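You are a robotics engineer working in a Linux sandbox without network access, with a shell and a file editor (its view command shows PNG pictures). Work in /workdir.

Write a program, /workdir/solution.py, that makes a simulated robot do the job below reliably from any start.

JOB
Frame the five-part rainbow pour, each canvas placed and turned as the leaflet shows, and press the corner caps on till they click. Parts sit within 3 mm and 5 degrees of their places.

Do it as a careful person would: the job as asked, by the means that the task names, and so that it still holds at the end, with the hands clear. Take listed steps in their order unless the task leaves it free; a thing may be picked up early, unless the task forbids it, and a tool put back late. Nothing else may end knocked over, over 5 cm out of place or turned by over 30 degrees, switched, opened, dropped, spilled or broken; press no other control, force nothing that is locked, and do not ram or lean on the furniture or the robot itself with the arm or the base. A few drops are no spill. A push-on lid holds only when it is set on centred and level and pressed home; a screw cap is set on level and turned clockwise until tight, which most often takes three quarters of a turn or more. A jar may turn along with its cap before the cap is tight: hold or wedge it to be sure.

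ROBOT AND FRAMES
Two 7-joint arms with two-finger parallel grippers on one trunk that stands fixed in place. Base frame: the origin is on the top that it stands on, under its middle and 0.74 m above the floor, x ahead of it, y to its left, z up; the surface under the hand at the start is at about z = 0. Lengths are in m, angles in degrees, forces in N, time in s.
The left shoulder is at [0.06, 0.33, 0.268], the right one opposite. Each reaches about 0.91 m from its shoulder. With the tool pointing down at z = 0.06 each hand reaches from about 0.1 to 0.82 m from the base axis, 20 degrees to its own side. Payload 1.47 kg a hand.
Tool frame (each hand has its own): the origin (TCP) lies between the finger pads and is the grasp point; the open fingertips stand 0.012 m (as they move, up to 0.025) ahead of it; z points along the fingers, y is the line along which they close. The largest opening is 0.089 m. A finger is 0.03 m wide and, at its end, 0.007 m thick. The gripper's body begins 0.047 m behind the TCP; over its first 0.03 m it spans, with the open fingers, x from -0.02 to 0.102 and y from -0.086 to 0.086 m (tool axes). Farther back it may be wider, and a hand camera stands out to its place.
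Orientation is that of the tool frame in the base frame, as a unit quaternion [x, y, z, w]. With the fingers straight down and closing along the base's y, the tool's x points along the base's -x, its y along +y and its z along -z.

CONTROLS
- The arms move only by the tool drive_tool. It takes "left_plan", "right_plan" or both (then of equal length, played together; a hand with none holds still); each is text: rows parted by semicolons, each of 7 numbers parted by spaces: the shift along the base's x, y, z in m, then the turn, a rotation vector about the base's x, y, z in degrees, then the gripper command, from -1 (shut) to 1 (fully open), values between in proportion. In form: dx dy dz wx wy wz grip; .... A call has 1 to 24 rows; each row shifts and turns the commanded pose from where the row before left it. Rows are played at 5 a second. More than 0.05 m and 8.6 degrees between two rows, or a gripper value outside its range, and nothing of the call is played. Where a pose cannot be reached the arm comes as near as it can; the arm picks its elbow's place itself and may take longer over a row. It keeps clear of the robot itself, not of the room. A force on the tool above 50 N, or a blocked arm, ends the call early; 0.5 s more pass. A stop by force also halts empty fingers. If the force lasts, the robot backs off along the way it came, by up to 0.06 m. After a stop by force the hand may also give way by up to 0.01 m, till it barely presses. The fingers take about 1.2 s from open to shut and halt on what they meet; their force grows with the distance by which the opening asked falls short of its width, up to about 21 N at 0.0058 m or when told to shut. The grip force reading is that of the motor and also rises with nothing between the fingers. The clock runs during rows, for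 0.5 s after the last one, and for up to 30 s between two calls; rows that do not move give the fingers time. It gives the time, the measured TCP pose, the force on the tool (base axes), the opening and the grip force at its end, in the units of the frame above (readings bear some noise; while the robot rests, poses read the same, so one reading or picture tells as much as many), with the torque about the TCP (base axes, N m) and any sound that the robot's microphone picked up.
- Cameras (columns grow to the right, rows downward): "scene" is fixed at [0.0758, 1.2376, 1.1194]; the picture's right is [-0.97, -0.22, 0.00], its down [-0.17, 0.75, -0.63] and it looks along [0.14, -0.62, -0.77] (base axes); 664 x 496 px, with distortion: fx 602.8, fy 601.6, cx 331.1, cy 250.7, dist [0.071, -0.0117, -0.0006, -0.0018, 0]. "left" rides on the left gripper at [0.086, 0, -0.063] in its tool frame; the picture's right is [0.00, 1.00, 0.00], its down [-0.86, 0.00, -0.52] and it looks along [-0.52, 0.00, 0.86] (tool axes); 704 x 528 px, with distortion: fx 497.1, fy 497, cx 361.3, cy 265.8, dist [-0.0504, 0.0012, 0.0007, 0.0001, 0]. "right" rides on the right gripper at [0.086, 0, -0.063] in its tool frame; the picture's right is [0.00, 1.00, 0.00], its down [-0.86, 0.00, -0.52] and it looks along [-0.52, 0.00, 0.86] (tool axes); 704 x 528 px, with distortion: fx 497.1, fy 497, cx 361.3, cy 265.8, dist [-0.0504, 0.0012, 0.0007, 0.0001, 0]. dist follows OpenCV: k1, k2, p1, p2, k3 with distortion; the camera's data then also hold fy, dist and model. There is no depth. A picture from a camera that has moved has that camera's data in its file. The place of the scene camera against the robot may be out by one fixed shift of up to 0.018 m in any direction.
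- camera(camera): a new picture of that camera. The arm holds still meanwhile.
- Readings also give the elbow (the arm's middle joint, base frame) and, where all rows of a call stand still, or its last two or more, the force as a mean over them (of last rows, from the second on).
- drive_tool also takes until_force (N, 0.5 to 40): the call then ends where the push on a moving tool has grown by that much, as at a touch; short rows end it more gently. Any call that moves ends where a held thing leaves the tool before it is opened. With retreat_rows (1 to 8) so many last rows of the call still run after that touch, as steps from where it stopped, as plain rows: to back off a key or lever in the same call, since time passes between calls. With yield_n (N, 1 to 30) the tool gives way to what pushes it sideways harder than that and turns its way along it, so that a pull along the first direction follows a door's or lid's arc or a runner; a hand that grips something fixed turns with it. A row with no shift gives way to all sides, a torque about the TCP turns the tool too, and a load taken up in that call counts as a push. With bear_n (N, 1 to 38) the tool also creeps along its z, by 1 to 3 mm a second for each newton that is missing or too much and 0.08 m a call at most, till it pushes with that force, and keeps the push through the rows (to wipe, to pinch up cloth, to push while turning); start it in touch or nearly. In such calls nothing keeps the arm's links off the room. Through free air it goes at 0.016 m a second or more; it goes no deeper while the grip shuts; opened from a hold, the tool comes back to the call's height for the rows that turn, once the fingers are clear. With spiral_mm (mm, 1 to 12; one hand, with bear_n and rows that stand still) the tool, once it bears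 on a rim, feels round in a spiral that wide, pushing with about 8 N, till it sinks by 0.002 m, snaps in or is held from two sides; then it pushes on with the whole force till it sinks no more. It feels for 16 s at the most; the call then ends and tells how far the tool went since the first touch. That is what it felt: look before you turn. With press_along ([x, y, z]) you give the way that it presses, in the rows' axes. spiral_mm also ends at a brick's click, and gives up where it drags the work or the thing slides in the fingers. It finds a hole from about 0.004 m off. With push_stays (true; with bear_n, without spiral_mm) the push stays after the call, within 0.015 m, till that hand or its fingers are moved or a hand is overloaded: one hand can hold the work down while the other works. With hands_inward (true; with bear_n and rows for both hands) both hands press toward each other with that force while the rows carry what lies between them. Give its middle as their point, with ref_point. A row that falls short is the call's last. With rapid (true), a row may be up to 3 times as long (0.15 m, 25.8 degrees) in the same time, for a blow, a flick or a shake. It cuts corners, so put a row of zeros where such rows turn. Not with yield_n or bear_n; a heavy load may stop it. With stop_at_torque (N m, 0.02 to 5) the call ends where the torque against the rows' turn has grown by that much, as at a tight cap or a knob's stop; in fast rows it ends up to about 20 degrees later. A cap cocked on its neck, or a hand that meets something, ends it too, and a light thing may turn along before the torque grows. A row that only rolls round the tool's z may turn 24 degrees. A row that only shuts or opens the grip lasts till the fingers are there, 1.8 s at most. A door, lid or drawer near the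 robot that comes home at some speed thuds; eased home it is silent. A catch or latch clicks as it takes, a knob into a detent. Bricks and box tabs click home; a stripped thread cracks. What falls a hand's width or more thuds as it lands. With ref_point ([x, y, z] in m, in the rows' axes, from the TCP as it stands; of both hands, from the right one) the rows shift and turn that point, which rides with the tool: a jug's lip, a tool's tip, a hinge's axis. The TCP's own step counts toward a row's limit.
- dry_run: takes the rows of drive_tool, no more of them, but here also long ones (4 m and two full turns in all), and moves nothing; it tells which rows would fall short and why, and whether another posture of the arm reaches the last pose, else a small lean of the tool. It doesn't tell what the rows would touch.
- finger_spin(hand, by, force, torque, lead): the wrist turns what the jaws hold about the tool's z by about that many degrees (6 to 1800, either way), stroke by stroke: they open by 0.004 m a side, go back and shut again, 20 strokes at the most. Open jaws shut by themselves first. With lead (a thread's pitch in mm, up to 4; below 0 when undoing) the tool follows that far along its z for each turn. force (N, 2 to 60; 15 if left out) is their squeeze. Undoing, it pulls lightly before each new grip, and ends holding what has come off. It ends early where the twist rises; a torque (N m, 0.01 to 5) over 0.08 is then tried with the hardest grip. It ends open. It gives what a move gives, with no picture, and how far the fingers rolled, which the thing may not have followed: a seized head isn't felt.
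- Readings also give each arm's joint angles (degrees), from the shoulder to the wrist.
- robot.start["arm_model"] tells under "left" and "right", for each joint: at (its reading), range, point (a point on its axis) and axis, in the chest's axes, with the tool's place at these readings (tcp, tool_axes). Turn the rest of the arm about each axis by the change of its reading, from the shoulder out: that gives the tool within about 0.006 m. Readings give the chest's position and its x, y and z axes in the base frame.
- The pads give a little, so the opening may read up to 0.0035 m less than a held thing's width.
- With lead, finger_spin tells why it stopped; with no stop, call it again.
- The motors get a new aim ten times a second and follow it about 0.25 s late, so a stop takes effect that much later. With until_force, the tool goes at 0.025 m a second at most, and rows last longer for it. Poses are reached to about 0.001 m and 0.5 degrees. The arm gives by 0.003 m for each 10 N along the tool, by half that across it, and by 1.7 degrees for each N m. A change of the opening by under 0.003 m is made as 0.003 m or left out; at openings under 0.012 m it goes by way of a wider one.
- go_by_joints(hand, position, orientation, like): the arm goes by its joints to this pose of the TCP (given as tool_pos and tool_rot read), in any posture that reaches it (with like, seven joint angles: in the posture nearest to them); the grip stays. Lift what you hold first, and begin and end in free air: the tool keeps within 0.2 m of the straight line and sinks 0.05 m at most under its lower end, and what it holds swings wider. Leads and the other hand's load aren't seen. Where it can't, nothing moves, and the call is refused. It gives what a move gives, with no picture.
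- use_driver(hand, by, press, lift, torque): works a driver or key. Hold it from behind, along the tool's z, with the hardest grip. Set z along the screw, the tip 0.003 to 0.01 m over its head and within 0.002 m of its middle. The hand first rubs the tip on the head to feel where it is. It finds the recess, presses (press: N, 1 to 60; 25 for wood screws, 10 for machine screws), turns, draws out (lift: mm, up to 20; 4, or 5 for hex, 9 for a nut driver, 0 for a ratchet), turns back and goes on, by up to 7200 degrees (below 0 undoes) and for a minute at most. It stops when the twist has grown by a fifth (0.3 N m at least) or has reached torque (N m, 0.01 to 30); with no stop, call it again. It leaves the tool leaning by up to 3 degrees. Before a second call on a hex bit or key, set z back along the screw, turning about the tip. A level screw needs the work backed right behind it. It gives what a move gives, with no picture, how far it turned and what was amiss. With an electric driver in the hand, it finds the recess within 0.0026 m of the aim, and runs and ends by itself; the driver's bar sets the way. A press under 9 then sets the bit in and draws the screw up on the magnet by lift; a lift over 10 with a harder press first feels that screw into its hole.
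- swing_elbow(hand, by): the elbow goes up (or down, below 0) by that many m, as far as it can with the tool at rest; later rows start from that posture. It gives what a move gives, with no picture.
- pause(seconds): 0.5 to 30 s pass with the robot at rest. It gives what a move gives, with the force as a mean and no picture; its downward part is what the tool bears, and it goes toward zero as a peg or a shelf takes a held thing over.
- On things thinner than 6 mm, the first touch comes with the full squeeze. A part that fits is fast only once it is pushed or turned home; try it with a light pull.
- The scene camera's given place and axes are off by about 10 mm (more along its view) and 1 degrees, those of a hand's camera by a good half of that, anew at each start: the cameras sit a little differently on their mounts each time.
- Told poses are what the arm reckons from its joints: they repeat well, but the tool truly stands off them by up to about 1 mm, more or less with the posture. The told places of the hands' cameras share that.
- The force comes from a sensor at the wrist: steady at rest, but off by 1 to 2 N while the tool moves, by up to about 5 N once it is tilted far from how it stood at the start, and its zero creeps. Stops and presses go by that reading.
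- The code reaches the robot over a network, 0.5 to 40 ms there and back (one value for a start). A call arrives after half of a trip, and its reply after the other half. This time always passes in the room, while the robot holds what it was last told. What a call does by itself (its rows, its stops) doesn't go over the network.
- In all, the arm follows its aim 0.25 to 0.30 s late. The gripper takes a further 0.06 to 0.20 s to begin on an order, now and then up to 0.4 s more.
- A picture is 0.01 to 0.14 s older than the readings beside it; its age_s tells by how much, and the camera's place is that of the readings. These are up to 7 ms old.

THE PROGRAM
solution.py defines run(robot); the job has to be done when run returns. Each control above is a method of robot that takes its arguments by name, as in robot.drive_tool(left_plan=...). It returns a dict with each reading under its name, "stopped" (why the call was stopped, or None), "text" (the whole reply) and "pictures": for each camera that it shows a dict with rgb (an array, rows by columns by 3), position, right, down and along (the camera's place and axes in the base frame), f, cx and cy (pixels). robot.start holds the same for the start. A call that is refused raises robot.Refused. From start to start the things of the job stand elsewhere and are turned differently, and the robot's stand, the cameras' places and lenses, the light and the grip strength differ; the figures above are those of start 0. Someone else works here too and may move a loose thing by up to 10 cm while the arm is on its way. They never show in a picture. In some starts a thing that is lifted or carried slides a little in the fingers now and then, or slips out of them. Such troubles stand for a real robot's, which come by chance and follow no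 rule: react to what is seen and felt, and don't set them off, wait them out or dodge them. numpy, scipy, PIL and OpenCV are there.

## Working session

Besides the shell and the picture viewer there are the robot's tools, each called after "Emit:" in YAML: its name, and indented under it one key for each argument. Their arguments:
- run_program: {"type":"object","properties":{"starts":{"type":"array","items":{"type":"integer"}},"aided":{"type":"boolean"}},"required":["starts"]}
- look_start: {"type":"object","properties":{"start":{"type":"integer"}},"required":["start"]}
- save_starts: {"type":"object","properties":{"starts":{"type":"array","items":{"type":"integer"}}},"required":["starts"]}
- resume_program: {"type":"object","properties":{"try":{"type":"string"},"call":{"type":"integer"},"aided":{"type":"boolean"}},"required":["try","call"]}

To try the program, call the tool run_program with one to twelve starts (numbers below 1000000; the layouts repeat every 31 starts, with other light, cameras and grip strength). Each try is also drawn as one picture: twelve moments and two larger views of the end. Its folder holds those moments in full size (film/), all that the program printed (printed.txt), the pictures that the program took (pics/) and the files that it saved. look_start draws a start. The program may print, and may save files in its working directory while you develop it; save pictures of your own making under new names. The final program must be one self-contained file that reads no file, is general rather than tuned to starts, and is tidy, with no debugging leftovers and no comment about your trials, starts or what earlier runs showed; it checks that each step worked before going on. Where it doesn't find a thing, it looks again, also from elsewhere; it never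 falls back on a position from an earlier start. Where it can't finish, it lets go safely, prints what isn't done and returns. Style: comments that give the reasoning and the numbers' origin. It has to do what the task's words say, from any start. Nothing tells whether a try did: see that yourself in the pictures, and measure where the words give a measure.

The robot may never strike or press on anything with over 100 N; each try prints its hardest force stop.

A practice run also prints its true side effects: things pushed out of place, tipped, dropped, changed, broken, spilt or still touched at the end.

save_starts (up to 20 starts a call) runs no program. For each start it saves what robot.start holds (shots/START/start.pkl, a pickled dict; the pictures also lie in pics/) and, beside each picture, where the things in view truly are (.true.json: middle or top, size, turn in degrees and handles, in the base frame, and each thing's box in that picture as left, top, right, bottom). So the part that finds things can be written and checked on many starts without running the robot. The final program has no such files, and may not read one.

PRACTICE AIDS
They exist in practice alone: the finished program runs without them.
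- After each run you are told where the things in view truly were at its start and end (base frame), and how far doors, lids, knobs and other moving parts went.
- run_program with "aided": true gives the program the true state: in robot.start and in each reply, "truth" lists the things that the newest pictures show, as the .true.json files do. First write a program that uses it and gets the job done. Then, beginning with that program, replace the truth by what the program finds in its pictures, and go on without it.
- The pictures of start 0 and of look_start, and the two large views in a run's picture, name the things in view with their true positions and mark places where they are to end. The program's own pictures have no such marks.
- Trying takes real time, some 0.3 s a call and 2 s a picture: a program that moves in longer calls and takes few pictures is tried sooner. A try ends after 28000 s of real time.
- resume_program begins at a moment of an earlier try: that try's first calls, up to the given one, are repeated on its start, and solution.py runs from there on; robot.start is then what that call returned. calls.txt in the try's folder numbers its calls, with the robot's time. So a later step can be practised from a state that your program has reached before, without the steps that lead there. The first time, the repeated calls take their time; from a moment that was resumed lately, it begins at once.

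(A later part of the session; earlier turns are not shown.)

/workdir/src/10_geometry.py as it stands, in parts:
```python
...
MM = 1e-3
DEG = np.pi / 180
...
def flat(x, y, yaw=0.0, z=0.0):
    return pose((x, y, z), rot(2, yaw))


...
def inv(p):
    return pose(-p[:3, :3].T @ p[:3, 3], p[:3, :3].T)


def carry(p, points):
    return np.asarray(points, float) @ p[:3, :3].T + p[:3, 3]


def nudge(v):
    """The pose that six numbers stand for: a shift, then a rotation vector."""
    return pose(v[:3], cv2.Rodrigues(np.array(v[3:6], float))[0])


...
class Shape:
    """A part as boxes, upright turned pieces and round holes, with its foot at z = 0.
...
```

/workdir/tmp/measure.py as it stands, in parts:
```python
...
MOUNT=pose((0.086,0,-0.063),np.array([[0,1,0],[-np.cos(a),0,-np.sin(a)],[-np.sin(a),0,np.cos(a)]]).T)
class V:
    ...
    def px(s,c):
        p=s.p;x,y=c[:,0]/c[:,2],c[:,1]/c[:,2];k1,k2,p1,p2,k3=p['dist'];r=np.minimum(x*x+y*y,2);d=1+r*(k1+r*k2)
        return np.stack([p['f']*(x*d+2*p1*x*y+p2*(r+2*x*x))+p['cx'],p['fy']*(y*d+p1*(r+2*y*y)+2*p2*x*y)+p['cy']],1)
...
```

View /workdir/tmp/a.png

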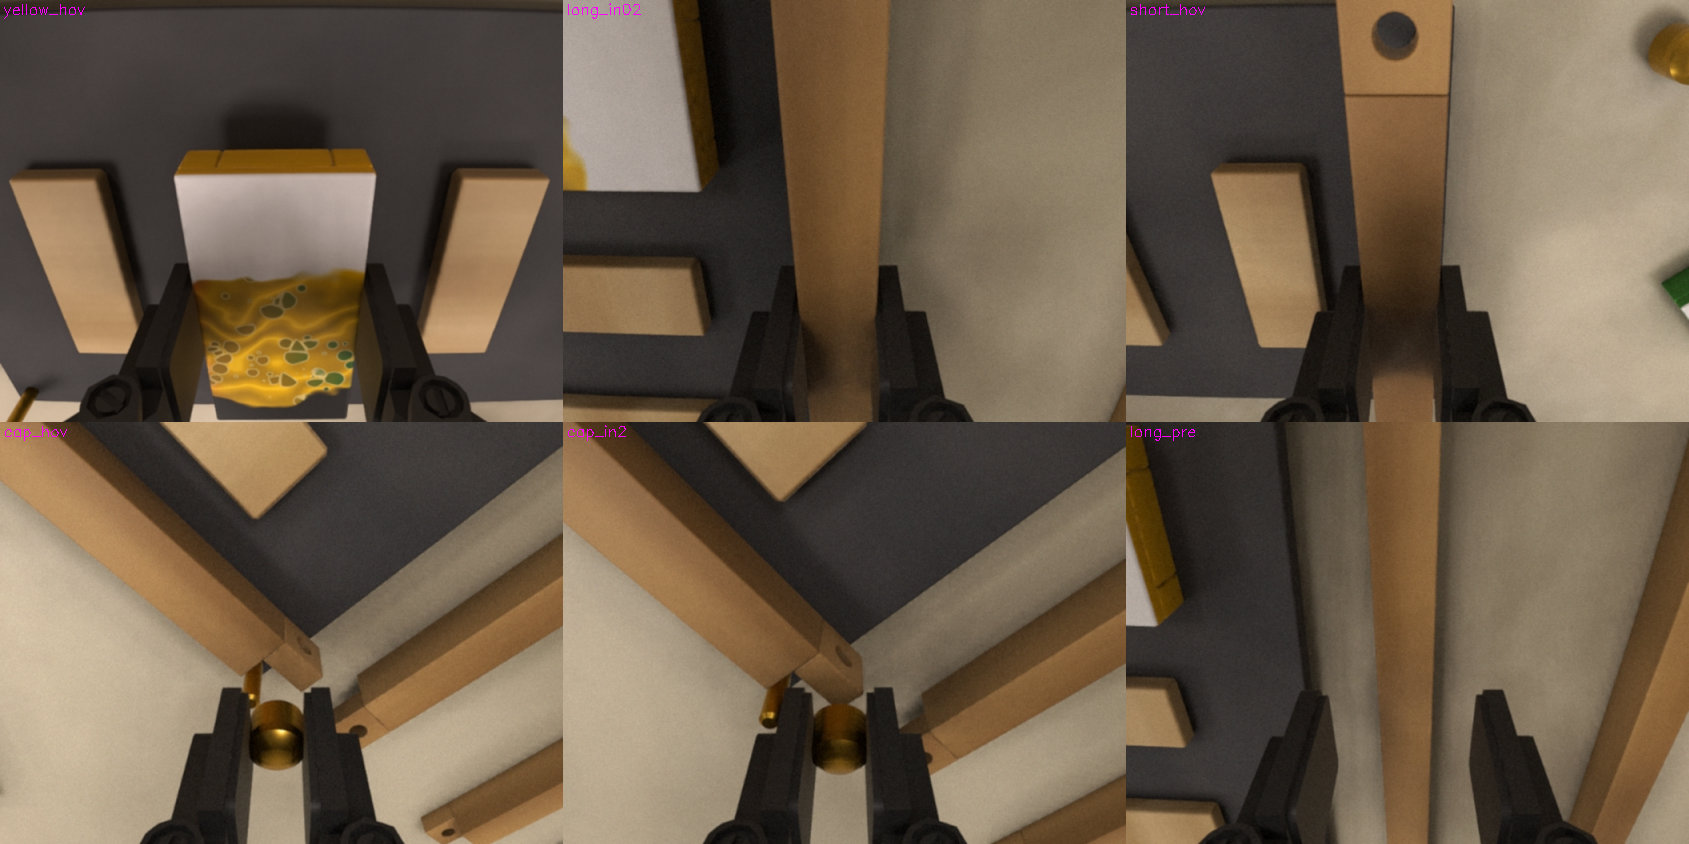

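```bash
cd /workdir && cat > src/20_kit.py <<'EOF'


# ---------------------------------------------------------------- the kit
# Sizes are measured on the parts themselves, by camera and by touch. The board's frame has x to
# the right and y up, as the leaflet draws it from above.

COLOURS = ("red", "yellow", "green", "blue", "purple")  # the leaflet's order from left to right
BOARD_TOP = 0.0105
BLOCK_TOP = 0.0188
PITCH = 0.068  # from block to block
PIN_X, PIN_Y, PIN_TOP, PIN_RADIUS = 0.186, 0.075, 0.039, 0.003
RAIL_WIDTH, RAIL_HEIGHT, LAP, HOLE_RADIUS = 0.018, 0.020, 0.0185, 0.00355
CORNERS = list(itertools.product((-1, 1), repeat=2))
PIN_PROFILE = [(PIN_RADIUS, BOARD_TOP), (PIN_RADIUS, PIN_TOP - MM), (PIN_RADIUS - MM, PIN_TOP)]


def rail_shape(hole_x, lap_foot):
    """A bar whose two ends are half as thick, each with a hole for a pin."""
    end, side, half = hole_x + RAIL_WIDTH / 2, RAIL_WIDTH / 2, RAIL_HEIGHT / 2
    laps = [((s * (end - LAP / 2), 0, lap_foot + half / 2), (LAP / 2, side, half / 2), 0)
            for s in (-1, 1)]
    return Shape([((0, 0, half), (end - LAP, side, half), 0)] + laps,
                 holes=[(s * hole_x, 0, lap_foot + half, HOLE_RADIUS) for s in (-1, 1)])


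SHAPES = {
    "board": Shape([((0, 0, BOARD_TOP / 2), (0.195, 0.084, BOARD_TOP / 2), 0)]
                   + [((k * PITCH, 0, (BLOCK_TOP + BOARD_TOP) / 2),
                       (0.014, 0.039, (BLOCK_TOP - BOARD_TOP) / 2), 1.5 * MM) for k in range(-2, 3)],
                   [(i * PIN_X, j * PIN_Y, PIN_PROFILE) for i, j in CORNERS]),
    "canvas": Shape([((0, 0, 0.008), (0.025, 0.05, 0.008), 0)]),  # white end at +y, black at -y
    "long rail": rail_shape(PIN_X, 0),
    "short rail": rail_shape(PIN_Y, RAIL_HEIGHT / 2),
    "cap": Shape(turned=[(0, 0, [(0.008, 0)] + [(0.008 * f, 0.0154 - 0.0034 * f * f)
                                                for f in (1, 0.8, 0.6, 0.3)])]),
    "tape": Shape(turned=[(0, 0, [(0.056, 0), (0.056, 0.025)])]),  # not of the kit: to be left alone
}


class Part:
    """One thing on the table. Its pose is None while it is not known where it is."""

    def __init__(self, kind, colour=None):
        self.kind, self.colour, self.shape = kind, colour, SHAPES[kind]
        self.name = f"{colour} {kind}" if colour else kind
        self.pose = None
        self.seat = None  # its place on the board, once it sits there


class Seat:
    """A place on the board, in the board's frame, and the part that sits there."""

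    def __init__(self, name, x, y, z, yaw=0.0):
        self.name, self.pose, self.part = name, flat(x, y, yaw, z), None


def leaflet_steps():
    """The seats of the leaflet's steps 2 to 5; within a step their order is free."""
    return [[Seat(f"{c} canvas", (k - 2) * PITCH, 0, BOARD_TOP) for k, c in enumerate(COLOURS)],
            [Seat("long rail", 0, s * PIN_Y, BOARD_TOP) for s in (-1, 1)],
            [Seat("short rail", s * PIN_X, 0, BOARD_TOP, 90 * DEG) for s in (-1, 1)],
            [Seat("cap", i * PIN_X, j * PIN_Y, BOARD_TOP + RAIL_HEIGHT) for i, j in CORNERS]]
EOF
cat tmp/summ.py; cat tmp/leaf.py; python3 tmp/summ.py | cut -c1-420 | head -8; ls runs/003_start1; python3 - <<'EOF'
import pickle,numpy as np
for s in range(31):
    d=pickle.load(open(f'/workdir/shots/{s}/start.pkl','rb'))
    print(s,np.round(d['left_tool_pos'],2),np.round(d['right_tool_pos'],2),d['left_tool_rot'],np.round(d['left_joint angles']).astype(int),np.round(d['right_joint angles']).astype(int),d['chest position'])
EOF
```

```text
import pickle,json,glob
for s in range(31):
    d=pickle.load(open(f'shots/{s}/start.pkl','rb'))
    T={}
    for f in glob.glob(f'shots/{s}/pics/*.true.json'):
        for t in json.load(open(f))['things']:
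            T[(t['name'],tuple(t['centre']))]=t
    print('==',s,'L',d['left_tool_pos'],'R',d['right_tool_pos'],'chest',d['chest position'],'sh',d['arm_model']['left']['point'][0],'scene',d['pictures']['scene']['position'], d['pictures']['left']['rgb'].shape,d['pictures']['left']['f'])
    print('   ',' | '.join(f"{k[0].replace(' mini canvas','').replace('frame ','').replace('corner ','')} {k[1][0]:.2f},{k[1][1]:.2f} {t['yaw']:.0f}"+(f" T{t['tilt']}" if t['tilt'] else '')+(f" {t['size']}" if 'backboard' in k[0] or 'red' in k[0] else '') for k,t in sorted(T.items())))
import pickle,json,glob,cv2,numpy as np
out=[]
for s in range(31):
    d=pickle.load(open(f'shots/{s}/start.pkl','rb'))
    L=None
    for f in glob.glob(f'shots/{s}/pics/*.true.json'):
        for t in json.load(open(f))['things']:
            if 'leaflet' in t['name']: L=t
    if L is None: L={'centre':[0.70,0.34,0.133],'yaw':-88}
    a=np.radians(L['yaw']);ex=np.array([np.cos(a),np.sin(a),0]);ey=np.array([-np.sin(a),np.cos(a),0])
    u,v=np.meshgrid(np.linspace(-0.12,0.23,420),np.linspace(0.0,-0.5,190))
    P=np.array(L['centre'])+u[...,None]*ex+v[...,None]*(0.193*ey+[0,0,0.265])
    p=d['pictures']['scene'];R=np.array([p['right'],p['down'],p['along']])
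    c=(P-p['position'])@R.T
    uv,_=cv2.projectPoints(c.reshape(-1,3),np.zeros(3),np.zeros(3),np.array([[p['f'],0,p['cx']],[0,p['fy'],p['cy']],[0,0,1]]),p['dist'])
    uv=uv.reshape(190,420,2).astype('f4')
    im=cv2.remap(p['rgb'][...,::-1].copy(),uv[...,0],uv[...,1],cv2.INTER_CUBIC);cv2.putText(im,str(s),(3,14),0,0.5,(255,0,255),1);out.append(im)
    q=d['pictures']['left'];print(s,q['f'],q['fy'],q['cx'],q['cy'],q['dist'],p['f'],p['rgb'].shape) if s<4 else 0
out.append(out[0]*0)
cv2.imwrite('tmp/a.png',np.vstack([np.hstack(out[i:i+4]) for i in range(0,32,4)]))
== 0 L [0.2035, 0.7041, 0.2493] R [0.4626, -0.013, 0.2648] chest [0.0, -0.0001, 0.268] sh [0.06, 0.33, 0.0] scene [0.0758 1.2376 1.1194] (528, 704, 3) 497.1
    blue 0.19,0.76 -28 | cap 0.32,-0.14 -27 | cap 0.37,0.09 -117 | cap 0.45,0.02 -63 | backboard 0.31,0.35 -92 [0.39, 0.168, 0.039] | green 0.53,-0.11 5 | long rail 0.47,0.33 -91 | long rail 0.50,0.40 -90 | masking tape 0.72,-0.26 -70 | purple 0.48,0.66 180 | red 0.38,-0.23 -111 [0.05, 0.1, 0.016] | short rail 0.14,0.48 103 | short rail 0.21,0.02 -10 | yellow 0.28,0.62 -114
== 1 L [0.1317, 0.724, 0.3471] R [0.5031, 0.0074, 0.2976] chest [-0.0001, 0.0002, 0.2679] sh [0.06, 0.33, 0.0] scene [-0.0714 -0.1919  0.9555] (528, 704, 3) 497.1
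    blue 0.19,0.73 -167 | cap 0.26,-0.15 -74 | cap 0.43,-0.04 -7 | cap 0.57,-0.07 10 | cap 0.61,-0.04 -35 | backboard 0.27,0.27 -93 [0.39, 0.168, 0.039] | leaflet 0.70,0.32 -86 | green 0.39,-0.11 -85 | long rail 0.43,0.35 -88 | long rail 0.48,0.19 -91 | purple 0.41,0.63 -2 | red 0.28,-0.00 144 [0.05, 0.1, 0.016] | short rail 0.10,-0.01 -72 | short rail 0.29,0.51 7 | yellow 0.19,0.61 106
== 2 L [0.4242, 0.1836, 0.2766] R [0.4249, -0.1832, 0.2849] chest [0.0, -0.0002, 0.2679] sh [0.06, 0.33, 0.0] scene [-0.0314  0.4886  1.4514] (528, 704, 3) 497.1
    blue 0.42,0.53 -94 | cap 0.04,-0.12 -90 | cap 0.37,-0.18 107 | cap 0.52,-0.21 79 | cap 0.62,-0.22 159 | backboard 0.32,0.09 -93 [0.39, 0.168, 0.039] | leaflet 0.70,0.12 -89 | green 0.29,-0.26 41 | long rail 0.43,0.10 -90 | long rail 0.53,0.07 -90 | purple 0.50,0.39 -58 | red 0.46,-0.41 -90 [0.05, 0.1, 0.016] | short rail 0.14,0.04 49 | short rail 0.26,0.56 -159 | yellow 0.35,0.40 -36
== 3 L [0.4128, 0.2092, 0.271] R [0.3696, -0.1296, 0.3291] chest [-0.0001, 0.0001, 0.2681] sh [0.06, 0.33, 0.0] scene [-0.0978 -0.2303  0.8898] (528, 704, 3) 497.1
    blue 0.44,0.67 82 | cap 0.28,-0.10 -174 | cap 0.34,-0.07 155 | cap 0.40,-0.10 -67 | cap 0.46,-0.15 128 | backboard 0.27,0.18 -106 [0.39, 0.168, 0.039] | leaflet 0.70,0.09 -90 | green 0.43,-0.21 -101 | long rail 0.44,0.24 -87 | long rail 0.49,0.20 -90 | purple 0.58,0.47 52 | red 0.26,-0.23 -107 [0.05, 0.1, 0.016] | short rail 0.32,0.44 -6 | short rail 0.53,0.02 88 | yellow 0.29,0.56 107
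board0.pkl
board1.pkl
board2.pkl
board3.pkl
calls.txt
cap.pkl
film
film.png
leaf0.pkl
leaf1.pkl
leaf2.pkl
leaf3.pkl
leaf4.pkl
pics
printed.txt
solution.py
0 [0.2  0.7  0.25] [ 0.46 -0.01  0.26] [0.0, 1.0, 0.0, 0.0] [-68 -14  -1 128   0  66 111] [  25    7   14  102   -2   71 -140] [0.0, -0.0001, 0.268]
1 [0.13 0.72 0.35] [0.5  0.01 0.3 ] [0.0, 1.0, 0.0, 0.0] [-78 -15  -2 113   0  82 101] [  22   16   18   86   -5   79 -139] [-0.0001, 0.0002, 0.2679]
2 [0.42 0.18 0.28] [ 0.42 -0.18  0.28] [0.001, 1.0, 0.0, 0.0] [  39  -17  -15  126   -5   71 -154] [  82  -28  -50  124  -21   76 -139] [0.0, -0.0002, 0.2679]
3 [0.41 0.21 0.27] [ 0.37 -0.13  0.33] [0.001, 1.0, 0.0, 0.0] [  38  -21  -16  130   -6   70 -156] [  62  -24  -23  121   -9   81 -138] [-0.0001, 0.0001, 0.2681]
4 [0.42 0.37 0.27] [ 0.39 -0.04  0.31] [0.0, 1.0, 0.0, 0.0] [-47 -26  34 131  15  72 159] [  36   -8    5  111    1   77 -139] [-0.0, -0.0001, 0.2679]
5 [0.44 0.15 0.3 ] [ 0.5  -0.3   0.26] [0.0, 1.0, 0.0, 0.0] [  40  -12  -13  118   -3   74 -152] [  79  -20  -67  118  -20   71 -160] [0.0001, 0.0, 0.2679]
6 [0.36 0.28 0.32] [ 0.46 -0.06  0.26] [0.0, 1.0, 0.0, 0.0] [  79  -55  -43  129  -34   96 -133] [  29    1    5  110    0   68 -146] [0.0, 0.0001, 0.268]
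7 [0.46 0.27 0.25] [ 0.39 -0.07  0.3 ] [-0.001, 1.0, -0.001, 0.0] [  72  -27  -56  127  -23   71 -152] [  39  -12    0  117    0   74 -141] [0.0, 0.0001, 0.2682]
8 [0.39 0.25 0.34] [ 0.48 -0.12  0.28] [0.001, 1.0, -0.001, 0.0] [  35  -28  -16  123   -7   84 -158] [  21   -3    5  112    0   71 -154] [-0.0, -0.0002, 0.2678]
9 [0.37 0.11 0.32] [ 0.4  -0.23  0.29] [0.0, 1.0, 0.0, -0.001] [  61  -21  -22  120   -8   79 -138] [  76  -39  -46  129  -27   82 -138] [-0.0, 0.0001, 0.268]
10 [0.35 0.31 0.34] [ 0.39 -0.05  0.3 ] [0.0, 1.0, 0.0, -0.001] [  56  -48  -32  130  -23   92 -148] [  36  -10    4  116    1   74 -140] [-0.0002, 0.0001, 0.2681]
11 [0.39 0.25 0.34] [ 0.45 -0.12  0.26] [0.0, 1.0, 0.0, 0.0] [  82  -45  -45  122  -30   93 -134] [  41   -7  -12  119   -2   68 -150] [0.0, 0.0001, 0.268]
12 [0.39 0.05 0.29] [ 0.45 -0.39  0.25] [0.0, 1.0, 0.0, 0.0] [  32   -9    7  117    1   73 -141] [-58 -23  43 129  16  69 156] [-0.0001, -0.0001, 0.2679]
13 [0.39 0.25 0.34] [ 0.37 -0.12  0.34] [0.0, 1.0, 0.0, -0.001] [  35  -28  -16  124   -8   84 -158] [  61  -22  -22  118   -8   83 -139] [-0.0002, 0.0, 0.2678]
14 [0.56 0.31 0.25] [ 0.37 -0.12  0.3 ] [-0.001, 1.0, -0.001, 0.001] [ 111  -45  -85  104  -45   83 -146] [  54  -20  -17  124   -6   76 -140] [0.0001, 0.0, 0.2682]
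15 [0.39 0.25 0.33] [ 0.38 -0.1   0.3 ] [0.001, 1.0, 0.0, 0.0] [  35  -30  -16  127   -8   82 -159] [  49  -17  -11  121   -3   75 -141] [-0.0001, 0.0001, 0.268]
16 [0.48 0.24 0.24] [ 0.38 -0.1   0.34] [0.0, 1.0, 0.0, 0.001] [  90  -29  -68  123  -29   71 -145] [  49  -17  -12  117   -4   80 -141] [0.0001, -0.0, 0.268]
17 [ 0.39 -0.05  0.34] [ 0.27 -0.42  0.32] [-0.001, 1.0, 0.0, 0.0] [  45    4    4   94    0   82 -131] [-54 -54  18 141  15  92 138] [-0.0, -0.0001, 0.2679]
18 [0.48 0.24 0.24] [ 0.37 -0.12  0.32] [0.0, 1.0, 0.0, 0.002] [  91  -29  -68  122  -28   72 -145] [  60  -22  -21  122   -8   78 -139] [0.0, 0.0001, 0.2681]
19 [0.45 0.1  0.27] [ 0.4  -0.3   0.26] [0.0, 1.0, 0.0, 0.0] [  27   -4    3  114    0   70 -150] [  68  -44  -48  134  -32   80 -145] [0.0001, -0.0001, 0.268]
20 [0.42 0.32 0.24] [ 0.39 -0.06  0.34] [0.0, 1.0, 0.0, 0.0] [  75  -47  -57  133  -39   80 -143] [  37  -11    2  112    0   80 -141] [-0.0, 0.0, 0.2678]
21 [0.4  0.24 0.28] [ 0.49 -0.08  0.28] [0.0, 1.0, 0.0, 0.001] [  80  -43  -49  131  -31   82 -135] [  13    4   18  104   -1   72 -149] [0.0001, 0.0, 0.2681]
22 [0.48 0.44 0.3 ] [ 0.46 -0.    0.33] [0.001, 1.0, 0.0, 0.0] [-67 -13  48 113  10  76 158] [  26    8   15   91   -2   81 -139] [-0.0001, 0.0001, 0.2681]
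23 [0.41 0.21 0.3 ] [ 0.43 -0.17  0.27] [0.0, 1.0, 0.0, 0.0] [  38  -22  -16  126   -6   76 -156] [  82  -25  -51  124  -20   73 -140] [-0.0, 0.0, 0.2679]
24 [0.45 0.11 0.25] [ 0.39 -0.25  0.32] [0.0, 1.0, 0.0, 0.0] [  26   -5    4  119    0   66 -151] [  74  -41  -43  126  -26   88 -139] [-0.0001, 0.0001, 0.2679]
25 [0.37 0.28 0.3 ] [ 0.46 -0.04  0.26] [0.0, 1.0, 0.0, 0.001] [  49  -38  -29  134  -18   81 -152] [  27    4    9  106   -1   70 -143] [0.0001, -0.0, 0.268]
26 [0.47 0.43 0.26] [ 0.46 -0.03  0.24] [-0.001, 1.0, 0.0, 0.001] [-37 -10  22 122   4  67 163] [  24    6   14  108   -2   66 -142] [0.0002, -0.0001, 0.268]
27 [0.35 0.18 0.33] [ 0.38 -0.08  0.31] [-0.001, 1.0, 0.002, -0.002] [  62  -34  -25  127  -14   85 -138] [  45  -14   -7  119   -2   75 -141] [0.0, 0.0, 0.2681]
28 [0.41 0.21 0.27] [ 0.38 -0.09  0.32] [0.0, 1.0, -0.001, 0.0] [  38  -20  -16  130   -6   70 -155] [  46  -16   -8  117   -2   78 -141] [-0.0, -0.0, 0.268]
29 [ 0.46 -0.    0.26] [ 0.4  -0.5   0.27] [0.0, 1.0, 0.0, 0.0] [  28   10   13  100   -2   71 -139] [-70 -24  37 129  15  71 140] [-0.0001, -0.0, 0.2681]
30 [0.4  0.24 0.29] [ 0.46 -0.08  0.28] [0.0, 1.0, 0.0, 0.0] [  67  -35  -40  130  -22   79 -144] [  28   -2    4  112    0   71 -148] [-0.0001, -0.0002, 0.2679]Exception ignored on flushing sys.stdout:
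BrokenPipeError: [Errno 32] Broken pipe
```

```bash
cd /workdir
cat > tmp/lay.py <<'EOF'
import json,glob,pickle,numpy as np,cv2
def layout(s):
    T={}
    for f in glob.glob(f'/workdir/shots/{s}/pics/*.true.json'):
        for t in json.load(open(f))['things']: T[(t['name'],tuple(t['centre']))]=t
    return list(T.values())
if __name__=='__main__':
    ims=[]
    C={'red':(0,0,255),'yellow':(0,200,230),'green':(0,160,0),'blue':(255,0,0),'purple':(160,0,130),'frame':(60,60,60),'long':(40,100,170),'short':(40,100,170),'corner':(0,140,200),'masking':(255,150,100)}
    for s in range(31):
        im=np.full((290,390,3),255,'u1');P=lambda x,y:(int(210-y*230),int(235-x*230))
        for t in layout(s):
            a=np.radians(t['yaw']);R=np.array([[np.cos(a),-np.sin(a)],[np.sin(a),np.cos(a)]])
            c=np.array([[-1,-1],[1,-1],[1,1],[-1,1]])*np.array(t['size'][:2])/2@R.T+t['centre'][:2]
            cv2.fillPoly(im,[np.array([P(*p) for p in c])],C.get(t['name'].split()[0],(200,200,200)))
        for c,r in(((.06,.33),.063),((.06,-.33),.063),((0,0),.045)): cv2.circle(im,P(*c),int(r*230),(0,0,0),1)
        cv2.putText(im,f'{s} n={len(layout(s))}',(3,14),0,0.5,(255,0,255),1);im[-1]=im[:,-1]=0;ims.append(im)
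    while len(ims)%5: ims.append(ims[0]*0)
    cv2.imwrite('tmp/lay.png',np.vstack([np.hstack(ims[i:i+5]) for i in range(0,len(ims),5)]))
EOF
python3 tmp/lay.py
```

```text
(no output)
```

View /workdir/tmp/lay.png

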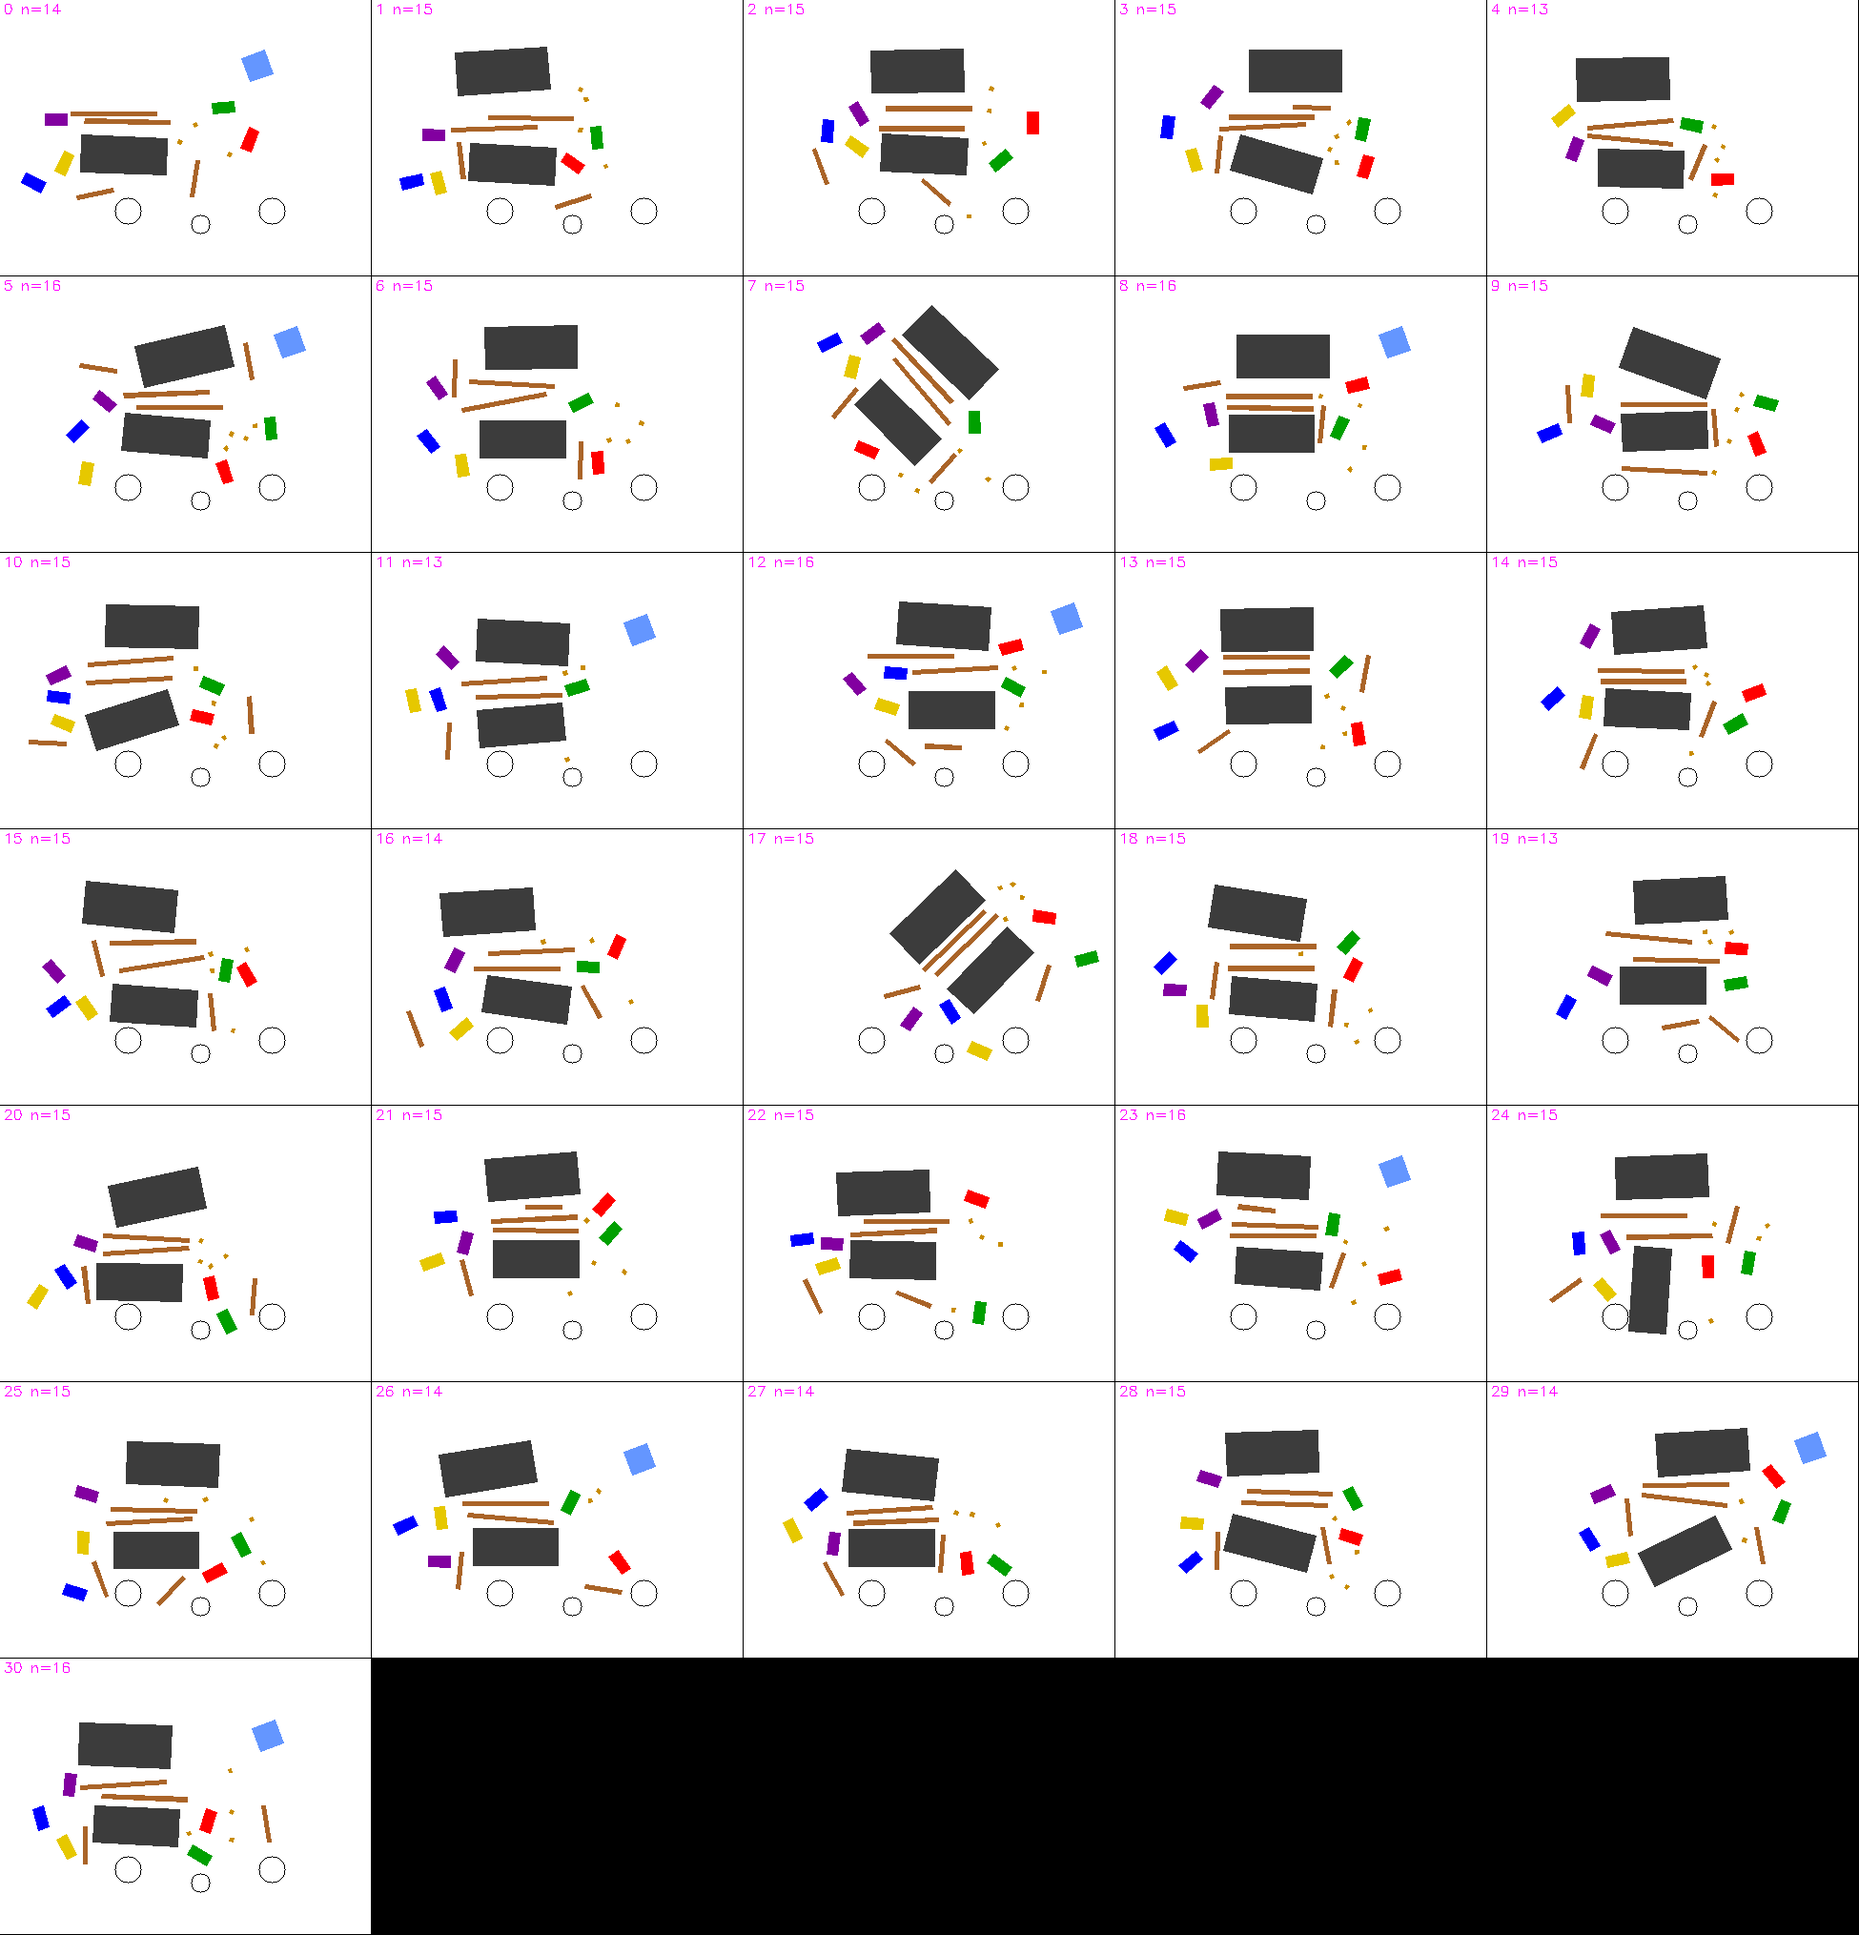

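```bash
cd /workdir && cat > tmp/fing.py <<'EOF'
import sys;sys.argv=['x'];__name__='m'
exec(open('tmp/measure.py').read())
r,l=pickle.load(open('runs/008_start2/short_hov.pkl','rb'));print([x for x in l['text'].split('\n') if 'allow' in x]);print(list(l.keys()))
out=[]
for f in('runs/005_start2/RF1.pkl','runs/005_start2/RF0.pkl','runs/008_start2/cap_lift.pkl'):
    v=V(f,'mix',1);w=pickle.load(open(f,'rb'))[1]['right_grip_width'];print(w)
    C=inv(MOUNT@nudge(np.array([2.9*MM,1.5*MM,2.75*MM,.08*DEG,.44*DEG,.16*DEG])))
    y,z=np.meshgrid(np.arange(-10,90,.2),np.arange(-60,35,.2));P=np.stack([15+0*y,y,z],2).reshape(-1,3)*MM
    u=v.px(carry(C,P)).reshape(y.shape+(2,)).astype('f4');im=cv2.remap(((v.p['rgb'][...,::-1]/255.)**.5*255).astype('u1'),u[...,0],u[...,1],1)
    im[::50]//=2;im[:,::50]//=2;out.append(im)
cv2.imwrite('tmp/a.png',np.hstack(out))
EOF
python3 tmp/fing.py
```

```text
["right joints allow a turn about the tool's z of: [130.0, -220.0]"]
['stopped', 'text', 'clock', 'left_tool_pos', 'left_tool_rot', 'left_force', 'left_wrist_torque', 'left_grip_width', 'left_grip_force', 'left_joint angles', 'left_elbow', 'right_tool_pos', 'right_tool_rot', 'right_force', 'right_wrist_torque', 'right_grip_width', 'right_grip_force', 'right_joint angles', 'right_elbow', "right joints allow a turn about the tool's z of", 'chest position', 'chest axes', 'truth', 'pictures']
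0.0887
0.0448
0.0156
```

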